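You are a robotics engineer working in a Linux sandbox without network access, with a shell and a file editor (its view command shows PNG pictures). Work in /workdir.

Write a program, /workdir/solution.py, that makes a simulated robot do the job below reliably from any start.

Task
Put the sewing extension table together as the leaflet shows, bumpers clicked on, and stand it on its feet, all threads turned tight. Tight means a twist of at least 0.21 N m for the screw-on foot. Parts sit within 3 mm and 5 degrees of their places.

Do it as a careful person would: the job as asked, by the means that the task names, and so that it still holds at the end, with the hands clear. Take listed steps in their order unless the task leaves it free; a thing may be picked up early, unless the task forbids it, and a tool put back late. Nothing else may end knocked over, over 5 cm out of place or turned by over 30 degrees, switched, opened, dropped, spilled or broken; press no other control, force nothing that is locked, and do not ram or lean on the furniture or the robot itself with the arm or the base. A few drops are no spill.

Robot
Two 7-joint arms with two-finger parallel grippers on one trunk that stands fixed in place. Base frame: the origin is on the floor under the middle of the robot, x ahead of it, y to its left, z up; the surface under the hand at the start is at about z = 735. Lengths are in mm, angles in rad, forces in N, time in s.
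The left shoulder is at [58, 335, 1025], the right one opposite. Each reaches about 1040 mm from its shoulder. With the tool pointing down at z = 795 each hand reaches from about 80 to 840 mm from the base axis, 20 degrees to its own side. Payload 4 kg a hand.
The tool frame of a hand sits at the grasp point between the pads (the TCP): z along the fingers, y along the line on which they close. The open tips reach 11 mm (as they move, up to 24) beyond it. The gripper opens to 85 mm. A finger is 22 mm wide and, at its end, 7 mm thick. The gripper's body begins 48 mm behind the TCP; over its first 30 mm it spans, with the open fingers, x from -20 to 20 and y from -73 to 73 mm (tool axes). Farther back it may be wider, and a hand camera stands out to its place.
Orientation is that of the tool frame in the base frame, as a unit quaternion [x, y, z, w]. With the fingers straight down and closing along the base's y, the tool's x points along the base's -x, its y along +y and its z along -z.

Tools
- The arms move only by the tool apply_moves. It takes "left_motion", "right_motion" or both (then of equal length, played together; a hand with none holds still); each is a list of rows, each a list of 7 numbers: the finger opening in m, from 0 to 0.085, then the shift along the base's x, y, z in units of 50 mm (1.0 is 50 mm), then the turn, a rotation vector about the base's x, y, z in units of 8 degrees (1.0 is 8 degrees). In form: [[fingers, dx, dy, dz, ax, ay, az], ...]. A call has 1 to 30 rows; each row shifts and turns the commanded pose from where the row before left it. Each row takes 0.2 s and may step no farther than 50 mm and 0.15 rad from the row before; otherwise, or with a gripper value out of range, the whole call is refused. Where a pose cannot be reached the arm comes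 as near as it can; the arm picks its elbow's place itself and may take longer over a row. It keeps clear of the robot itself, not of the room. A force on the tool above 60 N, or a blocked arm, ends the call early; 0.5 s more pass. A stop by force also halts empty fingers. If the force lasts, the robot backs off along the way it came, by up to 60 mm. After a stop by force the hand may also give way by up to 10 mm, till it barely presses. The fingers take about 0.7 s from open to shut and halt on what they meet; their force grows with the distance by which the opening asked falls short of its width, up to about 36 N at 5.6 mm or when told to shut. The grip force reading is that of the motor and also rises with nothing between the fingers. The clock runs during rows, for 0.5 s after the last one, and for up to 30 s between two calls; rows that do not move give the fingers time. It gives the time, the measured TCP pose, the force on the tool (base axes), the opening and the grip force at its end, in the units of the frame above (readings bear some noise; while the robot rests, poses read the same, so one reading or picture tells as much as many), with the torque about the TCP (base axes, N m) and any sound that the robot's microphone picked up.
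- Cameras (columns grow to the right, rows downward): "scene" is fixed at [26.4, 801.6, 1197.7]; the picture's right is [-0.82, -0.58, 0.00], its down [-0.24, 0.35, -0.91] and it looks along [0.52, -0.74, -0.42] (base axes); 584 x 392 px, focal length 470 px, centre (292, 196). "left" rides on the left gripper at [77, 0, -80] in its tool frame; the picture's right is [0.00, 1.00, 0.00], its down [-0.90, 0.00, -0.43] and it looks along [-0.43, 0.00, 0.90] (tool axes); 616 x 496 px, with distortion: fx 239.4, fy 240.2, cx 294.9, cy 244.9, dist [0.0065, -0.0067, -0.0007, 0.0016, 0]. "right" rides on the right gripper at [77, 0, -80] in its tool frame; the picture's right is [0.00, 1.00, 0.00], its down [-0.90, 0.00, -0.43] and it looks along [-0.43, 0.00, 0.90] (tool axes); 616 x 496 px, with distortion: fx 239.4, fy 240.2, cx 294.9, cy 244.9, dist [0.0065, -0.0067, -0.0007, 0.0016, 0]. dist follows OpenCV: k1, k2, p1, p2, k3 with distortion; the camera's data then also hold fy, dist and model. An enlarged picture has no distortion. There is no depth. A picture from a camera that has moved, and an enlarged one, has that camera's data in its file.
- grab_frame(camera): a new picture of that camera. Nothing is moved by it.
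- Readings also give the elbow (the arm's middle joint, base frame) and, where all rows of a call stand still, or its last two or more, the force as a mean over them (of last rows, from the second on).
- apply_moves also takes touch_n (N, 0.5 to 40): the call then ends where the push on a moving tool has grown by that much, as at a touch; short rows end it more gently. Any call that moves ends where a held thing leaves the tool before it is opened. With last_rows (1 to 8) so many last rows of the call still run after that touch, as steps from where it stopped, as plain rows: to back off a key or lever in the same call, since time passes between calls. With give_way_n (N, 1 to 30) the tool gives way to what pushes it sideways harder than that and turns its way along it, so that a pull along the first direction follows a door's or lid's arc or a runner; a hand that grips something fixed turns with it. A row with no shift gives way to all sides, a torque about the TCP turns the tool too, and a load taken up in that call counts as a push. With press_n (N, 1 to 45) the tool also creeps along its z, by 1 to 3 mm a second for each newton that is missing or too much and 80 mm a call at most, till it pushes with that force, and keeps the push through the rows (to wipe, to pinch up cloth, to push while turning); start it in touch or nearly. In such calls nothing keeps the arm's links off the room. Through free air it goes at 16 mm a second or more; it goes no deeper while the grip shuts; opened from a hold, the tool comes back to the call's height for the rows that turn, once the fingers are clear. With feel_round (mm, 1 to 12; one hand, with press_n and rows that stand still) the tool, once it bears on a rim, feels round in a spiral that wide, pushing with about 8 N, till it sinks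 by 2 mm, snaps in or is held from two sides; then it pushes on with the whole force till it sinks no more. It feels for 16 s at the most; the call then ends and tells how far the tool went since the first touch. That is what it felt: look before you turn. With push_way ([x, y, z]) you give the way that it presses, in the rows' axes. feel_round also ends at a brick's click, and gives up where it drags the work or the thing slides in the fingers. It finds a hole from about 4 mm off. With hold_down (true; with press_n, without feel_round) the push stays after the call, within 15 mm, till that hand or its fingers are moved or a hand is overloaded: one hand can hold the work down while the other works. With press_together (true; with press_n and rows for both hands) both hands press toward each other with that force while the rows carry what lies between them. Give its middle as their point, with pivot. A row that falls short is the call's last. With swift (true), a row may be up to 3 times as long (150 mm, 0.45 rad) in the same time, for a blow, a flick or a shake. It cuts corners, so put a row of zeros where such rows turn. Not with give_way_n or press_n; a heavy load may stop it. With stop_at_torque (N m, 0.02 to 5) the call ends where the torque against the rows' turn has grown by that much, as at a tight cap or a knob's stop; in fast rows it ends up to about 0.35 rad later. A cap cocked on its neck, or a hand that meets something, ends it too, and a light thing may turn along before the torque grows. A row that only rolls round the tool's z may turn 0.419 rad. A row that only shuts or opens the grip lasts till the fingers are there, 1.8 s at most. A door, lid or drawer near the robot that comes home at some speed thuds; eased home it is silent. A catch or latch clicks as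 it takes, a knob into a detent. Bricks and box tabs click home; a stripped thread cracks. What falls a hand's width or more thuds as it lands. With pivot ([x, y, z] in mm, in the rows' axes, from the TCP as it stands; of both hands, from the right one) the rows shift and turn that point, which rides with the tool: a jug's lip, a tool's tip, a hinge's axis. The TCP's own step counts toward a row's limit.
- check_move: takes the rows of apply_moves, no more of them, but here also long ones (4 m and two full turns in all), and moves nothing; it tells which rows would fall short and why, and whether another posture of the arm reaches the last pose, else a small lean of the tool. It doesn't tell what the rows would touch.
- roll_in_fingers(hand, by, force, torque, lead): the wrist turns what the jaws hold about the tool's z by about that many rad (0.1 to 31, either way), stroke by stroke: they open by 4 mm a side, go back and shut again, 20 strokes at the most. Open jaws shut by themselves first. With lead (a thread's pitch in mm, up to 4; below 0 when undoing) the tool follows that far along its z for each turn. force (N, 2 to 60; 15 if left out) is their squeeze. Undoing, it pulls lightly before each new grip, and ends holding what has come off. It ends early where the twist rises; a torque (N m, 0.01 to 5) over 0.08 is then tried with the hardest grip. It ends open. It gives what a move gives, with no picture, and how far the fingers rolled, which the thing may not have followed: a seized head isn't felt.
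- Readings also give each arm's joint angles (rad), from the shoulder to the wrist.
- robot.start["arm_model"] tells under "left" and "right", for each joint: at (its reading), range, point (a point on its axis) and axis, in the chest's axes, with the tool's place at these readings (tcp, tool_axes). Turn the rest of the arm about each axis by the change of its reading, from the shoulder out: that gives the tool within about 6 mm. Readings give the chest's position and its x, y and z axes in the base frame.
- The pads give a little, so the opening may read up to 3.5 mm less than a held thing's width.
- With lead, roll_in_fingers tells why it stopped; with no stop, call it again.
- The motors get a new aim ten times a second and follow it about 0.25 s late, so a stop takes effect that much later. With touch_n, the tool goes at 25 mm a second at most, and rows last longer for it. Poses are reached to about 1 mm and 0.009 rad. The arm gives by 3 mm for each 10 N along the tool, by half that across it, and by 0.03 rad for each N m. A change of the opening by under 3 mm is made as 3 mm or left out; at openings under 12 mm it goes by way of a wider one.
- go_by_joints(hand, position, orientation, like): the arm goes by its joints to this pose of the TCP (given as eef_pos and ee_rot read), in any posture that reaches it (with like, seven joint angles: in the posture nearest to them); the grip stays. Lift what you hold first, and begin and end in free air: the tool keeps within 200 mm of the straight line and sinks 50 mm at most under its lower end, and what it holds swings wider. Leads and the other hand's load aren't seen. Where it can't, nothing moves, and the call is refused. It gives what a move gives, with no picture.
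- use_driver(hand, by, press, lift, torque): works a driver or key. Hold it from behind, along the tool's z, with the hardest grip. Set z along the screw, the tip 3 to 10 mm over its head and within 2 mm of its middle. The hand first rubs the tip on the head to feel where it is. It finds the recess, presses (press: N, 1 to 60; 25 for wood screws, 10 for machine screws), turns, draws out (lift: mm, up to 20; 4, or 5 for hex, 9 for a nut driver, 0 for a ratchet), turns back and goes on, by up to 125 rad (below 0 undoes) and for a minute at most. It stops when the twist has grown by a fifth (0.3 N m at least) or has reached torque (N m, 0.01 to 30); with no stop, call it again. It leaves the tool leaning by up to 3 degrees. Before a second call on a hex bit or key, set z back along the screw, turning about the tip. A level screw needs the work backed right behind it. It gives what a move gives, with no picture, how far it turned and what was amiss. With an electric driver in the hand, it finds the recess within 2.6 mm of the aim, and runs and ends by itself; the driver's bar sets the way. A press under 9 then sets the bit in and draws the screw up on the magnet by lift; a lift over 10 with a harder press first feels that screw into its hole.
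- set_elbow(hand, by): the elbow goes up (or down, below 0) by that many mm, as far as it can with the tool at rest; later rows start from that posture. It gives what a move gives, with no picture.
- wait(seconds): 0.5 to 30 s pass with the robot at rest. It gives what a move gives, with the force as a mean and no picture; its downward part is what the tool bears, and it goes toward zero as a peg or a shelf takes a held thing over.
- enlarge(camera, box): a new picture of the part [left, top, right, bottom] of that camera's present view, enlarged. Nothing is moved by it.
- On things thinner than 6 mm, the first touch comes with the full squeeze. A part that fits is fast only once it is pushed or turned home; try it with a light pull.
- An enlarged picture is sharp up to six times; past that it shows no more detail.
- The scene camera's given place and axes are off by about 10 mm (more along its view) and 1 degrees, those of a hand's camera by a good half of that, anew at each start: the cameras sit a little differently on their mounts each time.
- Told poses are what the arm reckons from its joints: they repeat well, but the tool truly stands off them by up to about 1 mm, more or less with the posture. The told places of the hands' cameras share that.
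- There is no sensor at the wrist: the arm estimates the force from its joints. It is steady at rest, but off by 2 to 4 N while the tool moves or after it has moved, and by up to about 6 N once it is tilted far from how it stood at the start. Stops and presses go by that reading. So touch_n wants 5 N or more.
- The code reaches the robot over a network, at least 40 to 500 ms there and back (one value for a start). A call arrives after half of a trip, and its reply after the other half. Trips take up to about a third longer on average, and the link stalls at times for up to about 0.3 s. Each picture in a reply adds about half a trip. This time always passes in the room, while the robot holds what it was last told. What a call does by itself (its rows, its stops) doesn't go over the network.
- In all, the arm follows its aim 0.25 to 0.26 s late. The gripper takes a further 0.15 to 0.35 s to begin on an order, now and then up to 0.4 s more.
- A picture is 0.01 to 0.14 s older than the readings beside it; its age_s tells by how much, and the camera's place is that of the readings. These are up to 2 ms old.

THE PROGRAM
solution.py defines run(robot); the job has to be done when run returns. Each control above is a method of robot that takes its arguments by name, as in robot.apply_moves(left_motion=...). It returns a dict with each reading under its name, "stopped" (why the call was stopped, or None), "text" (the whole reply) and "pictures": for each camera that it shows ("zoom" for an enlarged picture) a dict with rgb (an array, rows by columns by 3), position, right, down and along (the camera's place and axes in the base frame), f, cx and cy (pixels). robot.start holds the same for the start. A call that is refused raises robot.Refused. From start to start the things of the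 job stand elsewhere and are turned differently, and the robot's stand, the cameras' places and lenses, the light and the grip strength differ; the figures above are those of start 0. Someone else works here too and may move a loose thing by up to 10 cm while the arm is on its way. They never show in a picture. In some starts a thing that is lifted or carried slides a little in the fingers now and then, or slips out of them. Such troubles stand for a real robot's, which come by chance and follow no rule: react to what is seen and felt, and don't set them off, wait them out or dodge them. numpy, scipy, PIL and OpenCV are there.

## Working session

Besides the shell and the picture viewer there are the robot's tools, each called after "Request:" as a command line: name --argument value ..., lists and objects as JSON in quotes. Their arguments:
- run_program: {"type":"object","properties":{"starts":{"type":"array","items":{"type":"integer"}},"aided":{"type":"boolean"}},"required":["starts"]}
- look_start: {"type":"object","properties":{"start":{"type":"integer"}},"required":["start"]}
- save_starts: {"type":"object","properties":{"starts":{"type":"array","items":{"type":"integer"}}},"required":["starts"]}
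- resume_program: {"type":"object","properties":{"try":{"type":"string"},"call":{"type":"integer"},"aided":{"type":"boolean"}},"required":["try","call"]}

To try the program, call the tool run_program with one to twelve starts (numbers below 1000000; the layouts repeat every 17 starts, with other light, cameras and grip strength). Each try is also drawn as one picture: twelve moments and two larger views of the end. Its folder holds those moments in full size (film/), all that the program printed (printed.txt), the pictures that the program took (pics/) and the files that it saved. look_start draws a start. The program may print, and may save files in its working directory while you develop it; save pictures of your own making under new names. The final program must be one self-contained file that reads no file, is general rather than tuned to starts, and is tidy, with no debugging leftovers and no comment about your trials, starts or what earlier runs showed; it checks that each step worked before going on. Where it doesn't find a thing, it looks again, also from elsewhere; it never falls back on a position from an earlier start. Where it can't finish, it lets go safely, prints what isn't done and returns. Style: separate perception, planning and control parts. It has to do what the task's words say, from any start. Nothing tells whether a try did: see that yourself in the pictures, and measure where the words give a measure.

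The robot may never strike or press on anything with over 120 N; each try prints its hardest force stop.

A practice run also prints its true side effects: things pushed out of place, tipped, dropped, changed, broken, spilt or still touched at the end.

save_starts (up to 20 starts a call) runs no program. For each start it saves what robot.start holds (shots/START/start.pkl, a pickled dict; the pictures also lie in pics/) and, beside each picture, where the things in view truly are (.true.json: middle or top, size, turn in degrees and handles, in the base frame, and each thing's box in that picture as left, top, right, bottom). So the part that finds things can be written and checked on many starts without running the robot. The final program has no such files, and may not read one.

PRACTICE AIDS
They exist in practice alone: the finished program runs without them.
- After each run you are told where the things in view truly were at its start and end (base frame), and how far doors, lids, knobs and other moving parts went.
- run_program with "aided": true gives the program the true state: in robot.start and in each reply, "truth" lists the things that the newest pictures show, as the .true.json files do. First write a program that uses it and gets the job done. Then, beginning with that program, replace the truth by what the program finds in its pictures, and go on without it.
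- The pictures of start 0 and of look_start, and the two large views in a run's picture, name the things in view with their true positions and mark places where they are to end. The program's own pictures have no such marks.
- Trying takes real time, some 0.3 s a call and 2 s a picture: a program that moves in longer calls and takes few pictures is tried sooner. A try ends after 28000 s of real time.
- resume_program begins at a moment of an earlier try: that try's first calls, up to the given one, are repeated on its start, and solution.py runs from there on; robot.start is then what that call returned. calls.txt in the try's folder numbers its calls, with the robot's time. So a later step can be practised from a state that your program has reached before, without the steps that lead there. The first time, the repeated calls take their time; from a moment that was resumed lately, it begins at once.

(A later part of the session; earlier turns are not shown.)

```bash
cd /workdir && ls && wc -l dev/src/*.py
```

```text
dev
pics
runs
shots
solution.py
start0
tools
view
    21 dev/src/00_head.py
   185 dev/src/10_geometry.py
   115 dev/src/12_robot_model.py
   154 dev/src/14_parts.py
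   113 dev/src/20_views.py
   214 dev/src/22_fitting.py
   167 dev/src/24_searching.py
   134 dev/src/26_locating.py
    86 dev/src/30_routes.py
   126 dev/src/32_grips.py
   170 dev/src/34_transfers.py
    46 dev/src/35_lookouts.py
    61 dev/src/36_strokes.py
   167 dev/src/38_hauls.py
   141 dev/src/40_arms.py
   150 dev/src/42_looking.py
   200 dev/src/44_handling.py
   104 dev/src/46_screwing.py
    56 dev/src/48_turning.py
    81 dev/src/50_job.py
  2491 total
```

```bash
cd /workdir && cat dev/src/00_head.py dev/src/10_geometry.py dev/src/12_robot_model.py dev/src/14_parts.py
```

```text
"""Puts the sewing extension table together and stands it on its feet.

The file has five parts: models, perception, planning, control and the job itself.
Lengths are in mm, angles in rad, forces in N and twists in N m.
"""
import functools
import itertools
from dataclasses import dataclass, field

import cv2
import numpy as np
from scipy import ndimage, optimize
from scipy.spatial.transform import Rotation


class Setback(Exception):
    """A step went wrong in a way that a fresh look and another try may mend."""


class GaveUp(Exception):
    """The job cannot be finished."""
# ======================================================================================
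# Models: geometry
# ======================================================================================

X, Y, Z = np.eye(3)
DEG = np.pi / 180


def length(vectors):
    return np.sqrt(np.sum(np.square(vectors), axis=-1))


def unit(vectors):
    return vectors / np.maximum(length(vectors), 1e-12)[..., None]


def level(vector):
    """The horizontal part of a vector."""
    return vector * (X + Y)


def heading(angle):
    """Horizontal unit vectors at the given angles from x."""
    return np.stack([np.cos(angle), np.sin(angle), np.zeros_like(angle)], axis=-1)


def circle(count):
    return heading(np.arange(count) * 2 * np.pi / count)


def turn(vector):
    """The rotation matrix of a rotation vector."""
    return cv2.Rodrigues(np.asarray(vector, float))[0]


def turn_of(matrix):
    """The rotation vector of a rotation matrix."""
    return Rotation.from_matrix(matrix).as_rotvec()


def angle_between(a, b):
    return np.arctan2(length(np.cross(a, b)), np.dot(a, b))


def swing(a, b):
    """The shortest rotation vector that takes direction a to direction b."""
    return unit(np.cross(a, b)) * angle_between(a, b)


def axes(z, x):
    """Right-handed axes with this z, and with an x as near to the given one as can be."""
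    z = unit(z)
    y = unit(np.cross(z, x))
    return np.column_stack([np.cross(y, z), y, z])


class Pose:
    """A frame: origin p and axes R (as columns) in an outer frame."""

    def __init__(self, p=(0, 0, 0), R=np.eye(3)):
        self.p, self.R = np.array(p, float), np.array(R, float)
        self.x, self.y, self.z = self.R.T

    def __matmul__(self, other):
        return Pose(self.put(other.p), self.R @ other.R)

    def inverse(self):
        return Pose(-self.p @ self.R, self.R.T)

    def put(self, points):
        """Points of this frame, in the outer frame."""
        return np.asarray(points) @ self.R.T + self.p

    def take(self, points):
        """Points of the outer frame, in this frame."""
        return (points - self.p) @ self.R

    def shifted(self, shift):
        return Pose(self.p + shift, self.R)

    def at_height(self, height):
        return self.shifted(Z * (height - self.p[2]))

    def turned(self, vector, about=None):
        """Turned by a rotation vector of the outer frame, about a point or the own origin."""
        about, matrix = self.p if about is None else about, turn(vector)
        return Pose(about + matrix @ (self.p - about), matrix @ self.R)


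def spread(low, high, step):
    """Evenly spaced values from low to high, at most a step apart."""
    return np.linspace(low, high, int(np.ceil((high - low) / step)) + 1)


def crossing(start, ray, half):
    """The range of t in which start + t * ray lies between -half and half."""
    ray = np.where(abs(ray) < 1e-9, 1e-9, ray)
    a, b = (-half - start) / ray, (half - start) / ray
    return np.minimum(a, b), np.maximum(a, b)


class Solid:
    """A convex body that is centred on its pose and reaches `half` along each axis."""

    def __init__(self, pose, half):
        self.pose, self.half = pose, np.array(half, float)

    def moved(self, pose):
        return type(self)(pose @ self.pose, self.half)

    def distance(self, points):
        """How far the points lie outside the body; below zero inside it."""
        excess = self.excess(self.pose.take(points))
        return length(np.maximum(excess, 0)) + np.minimum(excess.max(axis=-1), 0)

    def hides(self, eye, points, margin):
        """Which points the body, grown by a margin, hides from the eye."""
        start = self.pose.take(eye)
        enter, leave = self.passage(start, self.pose.take(points) - start, self.half + margin)
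        return np.maximum(enter, 0) < np.minimum(leave, 1)

    def skin(self, step):
        """Points all over the surface."""
        grid = np.stack(np.meshgrid(*[spread(-h, h, step) for h in self.half]), axis=-1).reshape(-1, 3)
        return self.pose.put(self.wrap(grid[(abs(grid) > self.half - 1e-6).any(axis=1)]))


class Box(Solid):
    @staticmethod
    def spanning(x, y, z):
        ends = np.array([x, y, z], float)
        return Box(Pose(ends.mean(axis=1)), np.ptp(ends, axis=1) / 2)

    def excess(self, points):
        return abs(points) - self.half

    def passage(self, start, rays, half):
        enter, leave = crossing(start, rays, half)
        return enter.max(axis=-1), leave.min(axis=-1)

    def wrap(self, points):
        return points


class Cylinder(Solid):
    @staticmethod
    def spanning(radius, z, x=0, y=0):
        return Cylinder(Pose((x, y, np.mean(z))), (radius, radius, np.ptp(z) / 2))

    def excess(self, points):
        return np.stack([length(points[..., :2]), abs(points[..., 2])], axis=-1) - self.half[1:]

    def passage(self, start, rays, half):
        pace = np.maximum(length(rays[..., :2]), 1e-9)
        nearest = -(rays[..., :2] @ start[:2]) / pace ** 2
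        miss = length(start[:2] + nearest[..., None] * rays[..., :2])
        chord = np.sqrt(np.maximum(half[0] ** 2 - miss ** 2, 0)) / pace
        enter, leave = crossing(start[2], rays[..., 2], half[2])
        return np.maximum(enter, nearest - chord), np.minimum(leave, nearest + chord)

    def wrap(self, points):
        flat = level(points)
        return points - flat + unit(flat) * abs(flat).max(axis=1, keepdims=True)


def placed(solids, pose):
    return [solid.moved(pose) for solid in solids]


def hidden(solids, eye, points, margin):
    """Which points any of the solids hides from the eye."""
    result = np.zeros(points.shape[:-1], bool)
    for solid in solids:
        result |= solid.hides(eye, points, margin)
    return result


def gap(solids, points, enough=30.0):
    """The least distance between solids and points, counted up to `enough`."""
    centre = (points.min(axis=0) + points.max(axis=0)) / 2
    radius = length(points - centre).max()
    for solid in solids:
        if solid.distance(centre) - radius < enough:
            enough = min(enough, solid.distance(points).min())
    return enough
# ======================================================================================
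# Models: the robot
# ======================================================================================

FULLY_OPEN = 85.0
PAD_HALF_WIDTH = 11.0
ARM_RADIUS = 52.0
HAND_BODY = [
    Cylinder.spanning(39, (-170, -108)),
    Box.spanning((-57, -33), (-18, 18), (-126, -88)),
    Box.spanning((30, 101), (-16, 16), (-125, -89)),
    Box.spanning((-46, 80), (-46, 46), (-215, -150)),
]


def tip_reach(opening):
    """How far the finger tips reach beyond the TCP."""
    return float(np.interp(opening, (20, 30, 45, 60, 85), (24, 23.5, 21.8, 19, 11.1)))


def finger_solids(opening):
    """Tips, pads, knuckles and links of both fingers, in the tool frame."""
    tip, inner, solids = tip_reach(opening), opening / 2, []
    for sign in (-1, 1):
        for half_width, y, z in ((PAD_HALF_WIDTH, (inner, inner + 7), (tip - 7, tip)),
                                 (PAD_HALF_WIDTH, (inner, inner + 13.5), (tip - 44, tip - 7)),
                                 (20, (inner, inner + 38), (tip - 62, tip - 40)),
                                 (20, (7, 64 + 0.15 * opening), (-110, tip - 62))):
            solids.append(Box.spanning((-half_width, half_width), sign * np.array(y), z))
    return solids


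def hand_solids(opening):
    return finger_solids(opening) + HAND_BODY + [Box.spanning((-36, 36), (-40, 40), (-110, -70))]


@functools.lru_cache(maxsize=None)
def hand_patches(opening):
    """Points on each solid of the hand, densest where it comes nearest to things."""
    return [solid.skin(np.interp(solid.pose.p[2], (-150, -70, 0), (22, 12, 5.5)))
            for solid in hand_solids(opening)]


def hand_skin(opening):
    return np.vstack(hand_patches(round(opening)))


class Chain:
    """The kinematics of one arm. Postures keep the elbow above the line from shoulder to wrist."""

    MARGIN = np.array([0.1, 0.1, 0.1, 0.06, 0.1, 0.08, 0.12])
    LEAST_BEND = 0.3

    def __init__(self, start, side):
        model = start["arm_model"][side]
        chest = Pose(start["chest position"], np.transpose(start["chest axes"]))
        self.rest = np.array(model["at"])
        self.low, self.high = np.transpose(model["range"]) + [self.MARGIN, -self.MARGIN]
        self.low[3] = self.LEAST_BEND
        self.points = chest.put(model["point"])
        self.axes = unit(np.array(model["axis"]) @ chest.R.T)
        self.tool = chest @ Pose(model["tcp"], axes(np.array(model["tool_axes"][2]), model["tool_axes"][0]))
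        self.shoulder = np.array([*self.points[0, :2], self.points[1, 2]])
        self.cross = np.array([np.cross(np.eye(3), axis) for axis in self.axes])

    def forward(self, joints):
        """The tool's pose, and a point and the axis of each joint."""
        change = (joints - self.rest)[:, None, None]
        turns = np.eye(3) + np.sin(change) * self.cross + (1 - np.cos(change)) * (self.cross @ self.cross)
        matrix, shift, points, joint_axes = np.eye(3), np.zeros(3), np.empty((7, 3)), np.empty((7, 3))
        for i in range(7):
            points[i], joint_axes[i] = matrix @ self.points[i] + shift, matrix @ self.axes[i]
            matrix = matrix @ turns[i]
            shift = points[i] - matrix @ self.points[i]
        return Pose(shift, matrix) @ self.tool, points, joint_axes

    def guess(self, pose):
        """A posture close to the one that reaches a pose, or None if it lies out of reach."""
        upper, fore = length(self.points[3] - self.points[1]), length(self.points[5] - self.points[3])
        wrist = pose.p - pose.z * length(self.tool.p - self.points[5]) - self.shoulder
        span = length(wrist)
        if not upper - fore < span < upper + fore:
            return None
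        bend = np.arccos((span ** 2 - upper ** 2 - fore ** 2) / (2 * upper * fore))
        lean = angle_between(Z, wrist) - np.arcsin(fore * np.sin(bend) / span)
        joints = np.array([np.arctan2(wrist[1], wrist[0]) * np.sign(self.axes[0, 2]), lean, 0, bend, 0, 0, 0])
        tool, _, joint_axes = self.forward(joints)
        hinge = swing(tool.z, pose.z)
        along, across = hinge @ joint_axes[5], hinge @ np.cross(joint_axes[4], joint_axes[5])
        sense = -1 if along < -0.5 * abs(across) else 1
        joints[4:6] = np.arctan2(sense * across, sense * along), sense * length(hinge)
        tool, _, joint_axes = self.forward(joints)
        joints[6] = swing(tool.x, pose.x) @ joint_axes[6]
        return joints

    def reach(self, pose, near=None):
        """The joint angles for a pose, within their ranges; None if there are none."""
        joints = self.guess(pose) if near is None else np.array(near)
        if joints is None:
            return None
        for _ in range(25):
            tool, points, joint_axes = self.forward(joints)
            error = np.r_[(pose.p - tool.p) / 300, cv2.Rodrigues(pose.R @ tool.R.T)[0].ravel()]
            if abs(error).max() < 2e-3:
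                return joints if np.all((self.low < joints) & (joints < self.high)) else None
            slopes = np.vstack([np.cross(joint_axes, tool.p - points).T / 300, joint_axes.T]) * (1, 1, 0.2, 1, 1, 1, 1)
            step = slopes.T @ np.linalg.solve(slopes @ slopes.T + 2e-4 * np.eye(6), error) * (1, 1, 0.2, 1, 1, 1, 1)
            joints = joints + step * min(1, 0.5 / abs(step).max())
        return None

    def bones(self, joints):
        """Points along the middle of the arm, from its foot to the hand's flange."""
        tool, points, _ = self.forward(joints)
        corners = [self.shoulder - 250 * Z, self.shoulder, points[3], points[5], tool.put((0, 0, -190))]
        return np.vstack([np.linspace(a, b, 10) for a, b in zip(corners, corners[1:])])
# ======================================================================================
# Models: the kit and the workplace
# ======================================================================================

@dataclass(eq=False)
class Kind:
    """A kind of part. Its frame lies at its middle, with z away from the top when it is fitted."""

    name: str
    solids: list
    tint: str           # the picture channel in which it stands out
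    places: list        # where its underside sits, in the top's frame
    mouth: float        # how high above the top's face it meets its stud or pin
    drive: float        # how much of its way from there it may have to be pressed or screwed
    reversible: bool    # whether it fits either way up

    def __post_init__(self):
        self.skin = np.vstack([solid.skin(4) for solid in self.solids])
        _, self.width, self.height = np.ptp(self.skin, axis=0)


PLATE = 5.5
STUD_HEIGHT, PIN_HEIGHT = 62.0, 10.5
STUDS = [(x, y) for x in (-125, 125) for y in (-85, 85)]
PINS = [(38, -28), (38, 28)]
BRACE_HOLES, BRACE_HOLE_RADIUS = (-125, 125), 5.0
TOP_SOLIDS = [Box.spanning((-150, 50), (-110, 110), (-PLATE, 0)),
              Box.spanning((50, 150), (45, 110), (-PLATE, 0)),
              Box.spanning((50, 150), (-110, -45), (-PLATE, 0))]
TOP_POSTS = ([Cylinder.spanning(4, (0, STUD_HEIGHT), x, y) for x, y in STUDS]
             + [Cylinder.spanning(3.5, (0, PIN_HEIGHT), x, y) for x, y in PINS])

BUMPER = Kind("bumper", [Cylinder.spanning(9, (-8, 8))], "red",
              [(x, y, 0) for x, y in PINS], PIN_HEIGHT, 4.0, False)
BRACE = Kind("brace", [Box.spanning((-140, 140), (-11, 11), (-4, 4))], "light",
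             [(0, -85, 0), (0, 85, 0)], STUD_HEIGHT, 0.0, True)
LEG = Kind("leg", [Cylinder.spanning(11, (-23, 23))], "teal",
           [(x, y, 8) for x, y in STUDS], STUD_HEIGHT, 0.0, True)
FOOT = Kind("foot", [Cylinder.spanning(14.3, (-9, 4)), Cylinder.spanning(12, (4, 9))], "dark",
            [(x, y, 54) for x, y in STUDS], STUD_HEIGHT, 6.0, False)
KINDS = (BUMPER, BRACE, LEG, FOOT)
TABLE_HEIGHT = PLATE + 54 + FOOT.height
TABLE_CORNERS = np.array(list(itertools.product((-150, 150), (-110, 110), (-PLATE, TABLE_HEIGHT - PLATE))))

# The board's frame lies on the middle of its face, with x away from the robot.
BENCH_HEIGHT = 735.0
BOARD_HALF, BOARD_THICKNESS = np.array([170.0, 400.0]), 9.0
BOARD = Box.spanning((-170, 170), (-400, 400), (-BOARD_THICKNESS, 0))
BENCH = Box.spanning((-260, 900), (-900, 900), (-100, -BOARD_THICKNESS))
WORK_AREA = np.array([260.0, 560.0])
# The hands stay clear of what may stand past the bench's ends and behind it.
SURROUNDINGS = [Box.spanning((-900, 900), (-1200, -610), (-100, 1000)),
                Box.spanning((-260, 900), (600, 1200), (-100, 70)),
                Box.spanning((410, 900), (-900, 900), (-100, 1000))]
# The leaflet leans back. Its frame lies on the middle of its lower edge, with z up its face.
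LEAFLET_WIDTH, LEAFLET_HEIGHT, LEAFLET_LEAN = 420.0, 297.0, 26.6 * DEG


def is_on_its_face(top):
    return top.z[2] > 0.9


def is_on_its_feet(top):
    return top.z[2] < -np.cos(4 * DEG)


@dataclass(eq=False)
class Part:
    kind: Kind
    pose: Pose

    def solids(self):
        return placed(self.kind.solids, self.pose)


@dataclass(eq=False)
class Seat:
    """The place of one part on the top."""

    kind: Kind
    pose: Pose
    filled: bool = False
    turned: float = 0.0     # how far a foot has been screwed on
    home: bool = False      # whether a bumper has clicked, or a foot is tight

    @property
    def approach(self):
        """How high above its seat the part meets its stud or pin."""
        return self.kind.mouth - self.pose.p[2] + self.kind.height / 2


@dataclass
class Scene:
    """What is known of the workplace."""

    board: Pose = None
    top: Pose = None
    leaflet: Box = None
    loose: list = field(default_factory=list)
    held: list = field(default_factory=list)        # the kinds of the parts that are in a hand
    blanks: list = field(default_factory=list)      # where a closer look found no part
    surveys: int = 0
    seats: list = field(default_factory=lambda: [Seat(kind, Pose(place + Z * kind.height / 2))
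                                                 for kind in KINDS for place in kind.places])

    def open_seats(self, kind):
        return [seat for seat in self.seats if seat.kind is kind and not seat.filled]

    def is_assembled(self):
        return all(seat.filled for seat in self.seats)

    def clear_height(self):
        """The height above which nothing of the kit stands in the way."""
        return self.top.put(TABLE_CORNERS)[:, 2].max() + 27

    def missing(self, kind):
        """How many parts of a kind are not accounted for."""
        return len(self.open_seats(kind)) - self.held.count(kind) - sum(part.kind is kind for part in self.loose)

    def relevel(self, rise):
        """Lifts everything, so that heights agree with what the working arm has just measured."""
        self.board, self.top = self.board.shifted(rise * Z), self.top.shifted(rise * Z)
        for part in self.loose:
            part.pose = part.pose.shifted(rise * Z)

    def fitted(self):
        """The parts that are on the top, in the top's frame."""
        return [Part(seat.kind, seat.pose) for seat in self.seats if seat.filled]

    def upper_solids(self):
        """All that stands on the top's face, in the top's frame."""
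        return TOP_POSTS + [solid for part in self.fitted() for solid in part.solids()]

    def ground(self):
        return placed([BOARD, BENCH], self.board)

    def surfaces(self):
        """What a loose part may rest on."""
        return self.ground() + placed(TOP_SOLIDS, self.top)

    def things(self, but=None):
        """Whatever stands on those surfaces, but for one loose part."""
        loose = [solid for part in self.loose if part is not but for solid in part.solids()]
        return placed(self.upper_solids(), self.top) + loose

    def keep_off(self):
        """What has no part in the job."""
        return placed(SURROUNDINGS, self.board) + [self.leaflet]

    def floor_at(self, point):
        """The height of the surface under a point."""
        tops = [(solid.pose.p[2] + solid.half[2], solid) for solid in self.surfaces()]
        return max((height for height, solid in tops if solid.distance(level(point) + height * Z) < 0.5),
                   default=self.board.p[2] - BOARD_THICKNESS)
```

```bash
cd /workdir && cat dev/src/20_views.py dev/src/22_fitting.py
```

```text
# ======================================================================================
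# Perception: cameras and pictures
# ======================================================================================

def told_pose(picture):
    return Pose(picture["position"], axes(np.array(picture["along"]), picture["right"]))


class Lens:
    def __init__(self, picture):
        self.focal = np.array([picture["f"], picture.get("fy", picture["f"])])
        self.centre = np.array([picture["cx"], picture["cy"]]) - 0.5
        self.distortion = np.array(picture.get("dist", np.zeros(5)), float)
        self.size = np.array(picture["rgb"].shape[1::-1])

    def bend(self, flat):
        k1, k2, p1, p2, _ = self.distortion
        square = np.minimum(np.sum(flat ** 2, axis=-1, keepdims=True), 4)
        radial = square * (k1 + k2 * square) + 2 * (flat @ (p2, p1))[..., None]
        return flat * radial + square * np.array([p2, p1])

    def project(self, points):
        flat = points[..., :2] / np.maximum(points[..., 2:], 1e-3)
        return (flat + self.bend(flat)) * self.focal + self.centre

    def rays(self, pixels):
        seen = (pixels - self.centre) / self.focal
        flat = seen - self.bend(seen - self.bend(seen))
        return np.concatenate([flat, np.ones_like(flat[..., :1])], axis=-1)


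class Camera:
    """A hand's camera: its told mount on the tool, and how far it truly sits off that."""

    def __init__(self, picture, tool):
        self.lens, self.error = Lens(picture), Pose()
        self.mount, self.samples = tool.inverse() @ told_pose(picture), 1
        self.white = np.ones(3, np.float32)

    def note(self, picture, tool):
        """Averages the noise of the readings out of the told mount."""
        self.samples += 1
        mount = tool.inverse() @ told_pose(picture)
        self.mount = self.mount.shifted((mount.p - self.mount.p) / self.samples).turned(
            turn_of(mount.R @ self.mount.R.T) / self.samples)

    def pose(self, tool):
        return tool @ self.mount @ self.error


class View:
    """One picture, with the place of its camera and the pixels that the hands leave free."""

    def __init__(self, picture, camera, opening, other_hand):
        self.rgb, self.lens, self.camera = picture["rgb"], Lens(picture), camera
        self.told, self.opening, self.other_hand = told_pose(picture), opening, other_hand
        self.channels = {}

    @property
    def pose(self):
        return self.told @ self.camera.error

    @property
    def tool(self):
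        return self.told @ self.camera.mount.inverse()

    def project(self, points):
        return self.lens.project(self.pose.take(points))

    def grain(self, points):
        """The width of a pixel at these points."""
        return np.maximum(self.pose.take(points)[..., 2], 1) / self.lens.focal[0]

    def channel(self, name):
        """A one-channel picture in which things of the named tint have high values."""
        if name not in self.channels:
            self.channels[name] = self.free_pixels() if name == "free" else self.tinted(name)
        return self.channels[name]

    def tinted(self, name):
        red, green, blue = cv2.split(self.rgb.astype(np.float32) / self.camera.white)
        grey = (red + green + blue) / 3
        if name == "red":
            return (red - np.maximum(green, blue)) / (grey + 25)
        if name == "teal":
            return (np.minimum(green, blue) - red) / (grey + 12)
        if name == "dark":
            return -np.log(grey + 10)
        return grey / 100

    def free_pixels(self):
        mask = np.ones(self.lens.size[::-1], np.uint8)
        for tool, opening in ((self.tool, self.opening), self.other_hand):
            hand = self.pose.inverse() @ tool
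            for patch in hand_patches(round(opening)):
                points = hand.put(patch)
                points = points[length(points[:, :2]) < 4 * points[:, 2]]
                if len(points) > 2:
                    cv2.fillConvexPoly(mask, cv2.convexHull(np.int32(self.lens.project(points).round())), 0)
        margin = 3 + 2 * int(self.lens.focal[0] / 150)
        return cv2.erode(mask, np.ones((margin, margin), np.uint8), borderValue=0).astype(np.float32)

    def sample(self, name, pixels):
        grid = np.clip(pixels, -9, 9999).astype(np.float32).reshape(len(pixels), -1, 2)
        border = cv2.BORDER_CONSTANT if name == "free" else cv2.BORDER_REPLICATE
        values = cv2.remap(self.channel(name), grid, None, cv2.INTER_LINEAR, borderMode=border)
        return values.reshape(pixels.shape[:-1])

    def read(self, name, points):
        return self.sample(name, self.project(points))

    def sees(self, points):
        return self.read("free", points) > 0.99
# ======================================================================================
# Perception: fitting shapes to the edges in pictures
# ======================================================================================

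FREE, FIXED = 1e3, 1e-6
PROPPED = (5, 5, 5, 0.3, 0.3, FIXED)
ON_A_FLOOR = (FREE, FREE, FIXED, FIXED, FIXED, 1)
LEAST_CONTRAST = {"light": 0.04, "dark": 0.08, "red": 0.1, "teal": 0.07}


def straight_edges(corners, step, trim):
    """Points and outward normals round an anticlockwise polygon, its corners left out."""
    corners = np.column_stack([corners, np.zeros(len(corners))])
    points, outward = [], []
    for a, b in zip(corners, np.roll(corners, -1, axis=0)):
        run = spread(trim, length(b - a) - trim, step)
        points += list(a + run[:, None] * unit(b - a))
        outward += [np.cross(unit(b - a), Z)] * len(run)
    return np.array(points), np.array(outward)


def rectangle(x, y):
    return [(-x, -y), (x, -y), (x, y), (-x, y)]


@dataclass
class Slab:
    """A flat shape, known by the outline of the face that is turned to the camera."""

    points: np.ndarray
    outward: np.ndarray
    faces: tuple
    tint: str
    signed: bool        # whether it always has more of its tint than what lies round it
    with_walls: bool    # whether edges count that have their wall in view

    def edges(self, eye):
        """Points on the edges that show from the eye, their directions and outward normals."""
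        keep = self.with_walls | (np.sum((eye - self.points) * self.outward, axis=1) < 0)
        face = max(self.faces) if eye[2] > np.mean(self.faces) else min(self.faces)
        return self.points[keep] + face * Z, np.cross(Z, self.outward[keep]), self.outward[keep]


@dataclass
class Turned:
    """A round shape made of cylinders on one axis, known by its silhouette."""

    solids: list
    tint: str
    signed: bool = True

    def edges(self, eye):
        found, ring = [], circle(40)
        for solid in self.solids:
            radius, _, half = solid.half
            pieces = []
            for end in (-1, 1):
                rim = solid.pose.p + radius * ring + end * half * Z
                wall_shows = np.sum((eye - rim) * ring, axis=1) > 0
                keep = wall_shows != (end * (eye - rim)[:, 2] > 0)
                pieces.append(np.stack([rim, np.cross(Z, ring), ring + end * Z], axis=1)[keep])
            if length(level(eye)) > radius:
                aside = np.arccos(radius / length(level(eye)))
                count = int(2 * half * length(level(unit(eye))) / 2)
                heights = (np.arange(count) + 0.5) * 2 * half / max(count, 1) - half
                for normal in heading(np.arctan2(eye[1], eye[0]) + np.array([-aside, aside])):
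                    side = solid.pose.p + radius * normal + heights[:, None] * Z
                    pieces.append(np.stack(np.broadcast_arrays(side, Z, normal), axis=1))
            pieces = np.vstack(pieces)
            others = [other for other in self.solids if other is not solid]
            found.append(pieces[~hidden(others, eye, eye + 2 * (pieces[:, 0] - eye), 0)])
        return np.vstack(found).transpose(1, 0, 2)


def brace_shape():
    points, outward = straight_edges(rectangle(140, 11), 4, 3)
    holes = [x * X + BRACE_HOLE_RADIUS * circle(16) for x in BRACE_HOLES]
    return Slab(np.vstack([points] + holes), np.vstack([outward] + [-circle(16)] * 2), (-4, 4), "light", False, True)


TOP_OUTLINE = [(-150, -110), (150, -110), (150, -45), (50, -45), (50, 45), (150, 45), (150, 110), (-150, 110)]
TOP_SHAPE = Slab(*straight_edges(TOP_OUTLINE, 4, 16), (-PLATE, 0), "light", True, False)
BOARD_SHAPE = Slab(*straight_edges(rectangle(*BOARD_HALF), 10, 8), (-BOARD_THICKNESS, 0), "dark", True, False)
SHAPES = {kind: brace_shape() if kind is BRACE else Turned(kind.solids, kind.tint) for kind in KINDS}


@dataclass
class Sightings:
    """Edges that were found in one view: each is a plane through the camera's centre."""

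    view: View
    points: np.ndarray      # on the shape, in its frame
    planes: np.ndarray      # normals, in the camera's frame
    contrast: np.ndarray    # in units of the least that counts
    grain: np.ndarray
    sought: int
    swells: bool            # whether blur may have made the whole outline a pixel wider or narrower
    play: float = 0.0       # how far the edges may truly lie from where the shape has them

    def misses(self, pose):
        misses = np.sum(self.view.pose.take(pose.put(self.points)) * self.planes, axis=1)
        if self.swells and len(misses):
            misses -= np.clip(np.mean(np.percentile(misses, (25, 50, 75))), -self.grain, self.grain)
        return misses


def sight_edges(shape, pose, view, reach, screens):
    """Looks for the shape's edges within `reach` of where its pose puts them."""
    eye = view.pose.p
    local, along, outward = shape.edges(pose.take(eye))
    points = pose.put(local)
    if len(points) == 0:
        return None
    shows = view.sees(points)
    shows[shows] = ~hidden(screens, eye, points[shows] + 2 * unit(eye - points[shows]), 1.0)
    if shows.sum() < 5:
        return None
    local, points, along, outward = local[shows], points[shows], along[shows] @ pose.R.T, outward[shows] @ pose.R.T
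    pixels, grain = view.project(points), view.grain(points)
    tangent = unit(view.project(points + 0.1 * along) - pixels)
    normal = tangent[:, ::-1] * (1, -1)
    normal *= np.sign(np.sum((view.project(points + 0.1 * outward) - pixels) * normal, axis=1))[:, None]

    step, counts = np.maximum(reach / grain / 8, 0.6), np.arange(-13, 14)
    width = np.clip(1 / grain, 1, 4)[:, None, None] * np.array([-1, -0.5, 0, 0.5, 1])
    grid = (pixels[:, None, None] + normal[:, None, None] * (step[:, None] * counts)[..., None, None]
            + tangent[:, None, None] * width[..., None])
    profile = view.sample(shape.tint, grid).mean(axis=-1)
    slope = -5 * ndimage.gaussian_filter1d(profile, 1.4, axis=1, order=1)[:, 2:-2]
    slope = slope if shape.signed else abs(slope)
    before, here, after, counts = slope[:, :-2], slope[:, 1:-1], slope[:, 2:], counts[3:-3]
    nearness = np.exp(-(counts * step[:, None] / np.maximum(reach / grain, 2)[:, None]) ** 2)
    merit = np.sqrt(np.maximum(here, 0)) * nearness * (here >= before) * (here > after)
    best = np.arange(len(merit)), merit.argmax(axis=1)
    before, here, after = before[best], here[best], after[best]
    offset = counts[best[1]] + 0.5 * (before - after) / np.minimum(before - 2 * here + after, -1e-9)
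    good = (merit[best] > 0) & (here > LEAST_CONTRAST[shape.tint])
    found = (pixels + normal * (offset * step)[:, None])[good]
    planes = unit(np.cross(view.lens.rays(found), view.lens.rays(found + normal[good, ::-1] * (1, -1))))
    contrast = here[good] / LEAST_CONTRAST[shape.tint]
    return Sightings(view, local[good], planes, contrast, grain[good], len(points), isinstance(shape, Turned))


class Assembly:
    """The top in a given attitude, known by its outline and by the legs and bumpers that are on it."""

    PLAY = {LEG: 0.7, BUMPER: 0.3}

    def __init__(self, scene, attitude):
        parts = scene.fitted()
        self.pieces = [(TOP_SHAPE, attitude, placed(scene.upper_solids(), attitude), 0.0)]
        for part in parts:
            if part.kind in self.PLAY:
                others = TOP_SOLIDS + [solid for other in parts if other is not part for solid in other.solids()]
                self.pieces.append((SHAPES[part.kind], attitude @ part.pose, placed(others, attitude),
                                    self.PLAY[part.kind]))

    def sight(self, pose, view, reach, screens):
        for shape, place, others, play in self.pieces:
            found = sight_edges(shape, pose @ place, view, reach, list(screens) + placed(others, pose))
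            if found:
                found.points, found.play = place.put(found.points), play
                yield found


def sight(shape, pose, views, reach, screens):
    if isinstance(shape, Assembly):
        return [found for view in views for found in shape.sight(pose, view, reach, screens)]
    return [found for found in (sight_edges(shape, pose, view, reach, screens) for view in views) if found]


@dataclass
class Fit:
    pose: Pose
    match: float = 0.0      # the share of the edges in view that were found where the pose puts them
    contrast: float = 0.0   # their mean contrast, in units of the least that counts
    count: int = 0
    doubt: float = FREE     # how loosely the edges pin down the shape's middle


def fit_shape(shape, guess, views, reaches, freedom, screens=(), camera=None):
    """Moves a shape from a guess until its edges lie on those in the pictures.

    `freedom` is how far it may shift and turn along its own axes. A camera that is given has its
    mounting error fitted too.
    """
    stiffness = np.diag(np.r_[freedom, [8, 8, 8, 0.03, 0.03, 0.03] if camera else []] ** -2.0)
    change = np.r_[np.zeros(6), np.r_[camera.error.p, turn_of(camera.error.R)] if camera else []]
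    pose = guess
    for reach in reaches:
        sightings = sight(shape, pose, views, reach, screens)
        if not sightings:
            return Fit(pose)
        for _ in range(3):
            normal, pull = stiffness.copy(), -stiffness @ change
            for s in sightings:
                eye, points, misses = s.view.pose, pose.put(s.points), s.misses(pose)
                planes = s.planes @ eye.R.T
                slopes = [planes @ guess.R, np.cross(points - pose.p, planes) @ guess.R]
                if camera:
                    slopes += [-s.planes, -np.cross(eye.take(points), s.planes)]
                slopes = np.hstack(slopes)
                weights = 0.1 / (np.maximum(reach / 5, 0.08 + 0.25 * s.grain + s.play) ** 2 + misses ** 2)
                normal += slopes.T @ (slopes * weights[:, None])
                pull -= slopes.T @ (weights * misses)
            change += np.linalg.solve(normal, pull)
            pose = guess @ Pose(change[:3], turn(change[3:6]))
            if camera:
                camera.error = Pose(change[6:9], turn(change[9:]))
    near = [abs(s.misses(pose)) < 0.45 + 0.5 * s.grain + s.play for s in sightings]
    count, sought = sum(n.sum() for n in near), sum(s.sought for s in sightings)
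    contrast = sum(np.sqrt(s.contrast[n]).sum() for s, n in zip(sightings, near))
    doubt = np.sqrt(np.linalg.eigvalsh(np.linalg.inv(normal)[:3, :3]).max())
    return Fit(pose, count / sought, (contrast / sought) ** 2, int(count), doubt)
```

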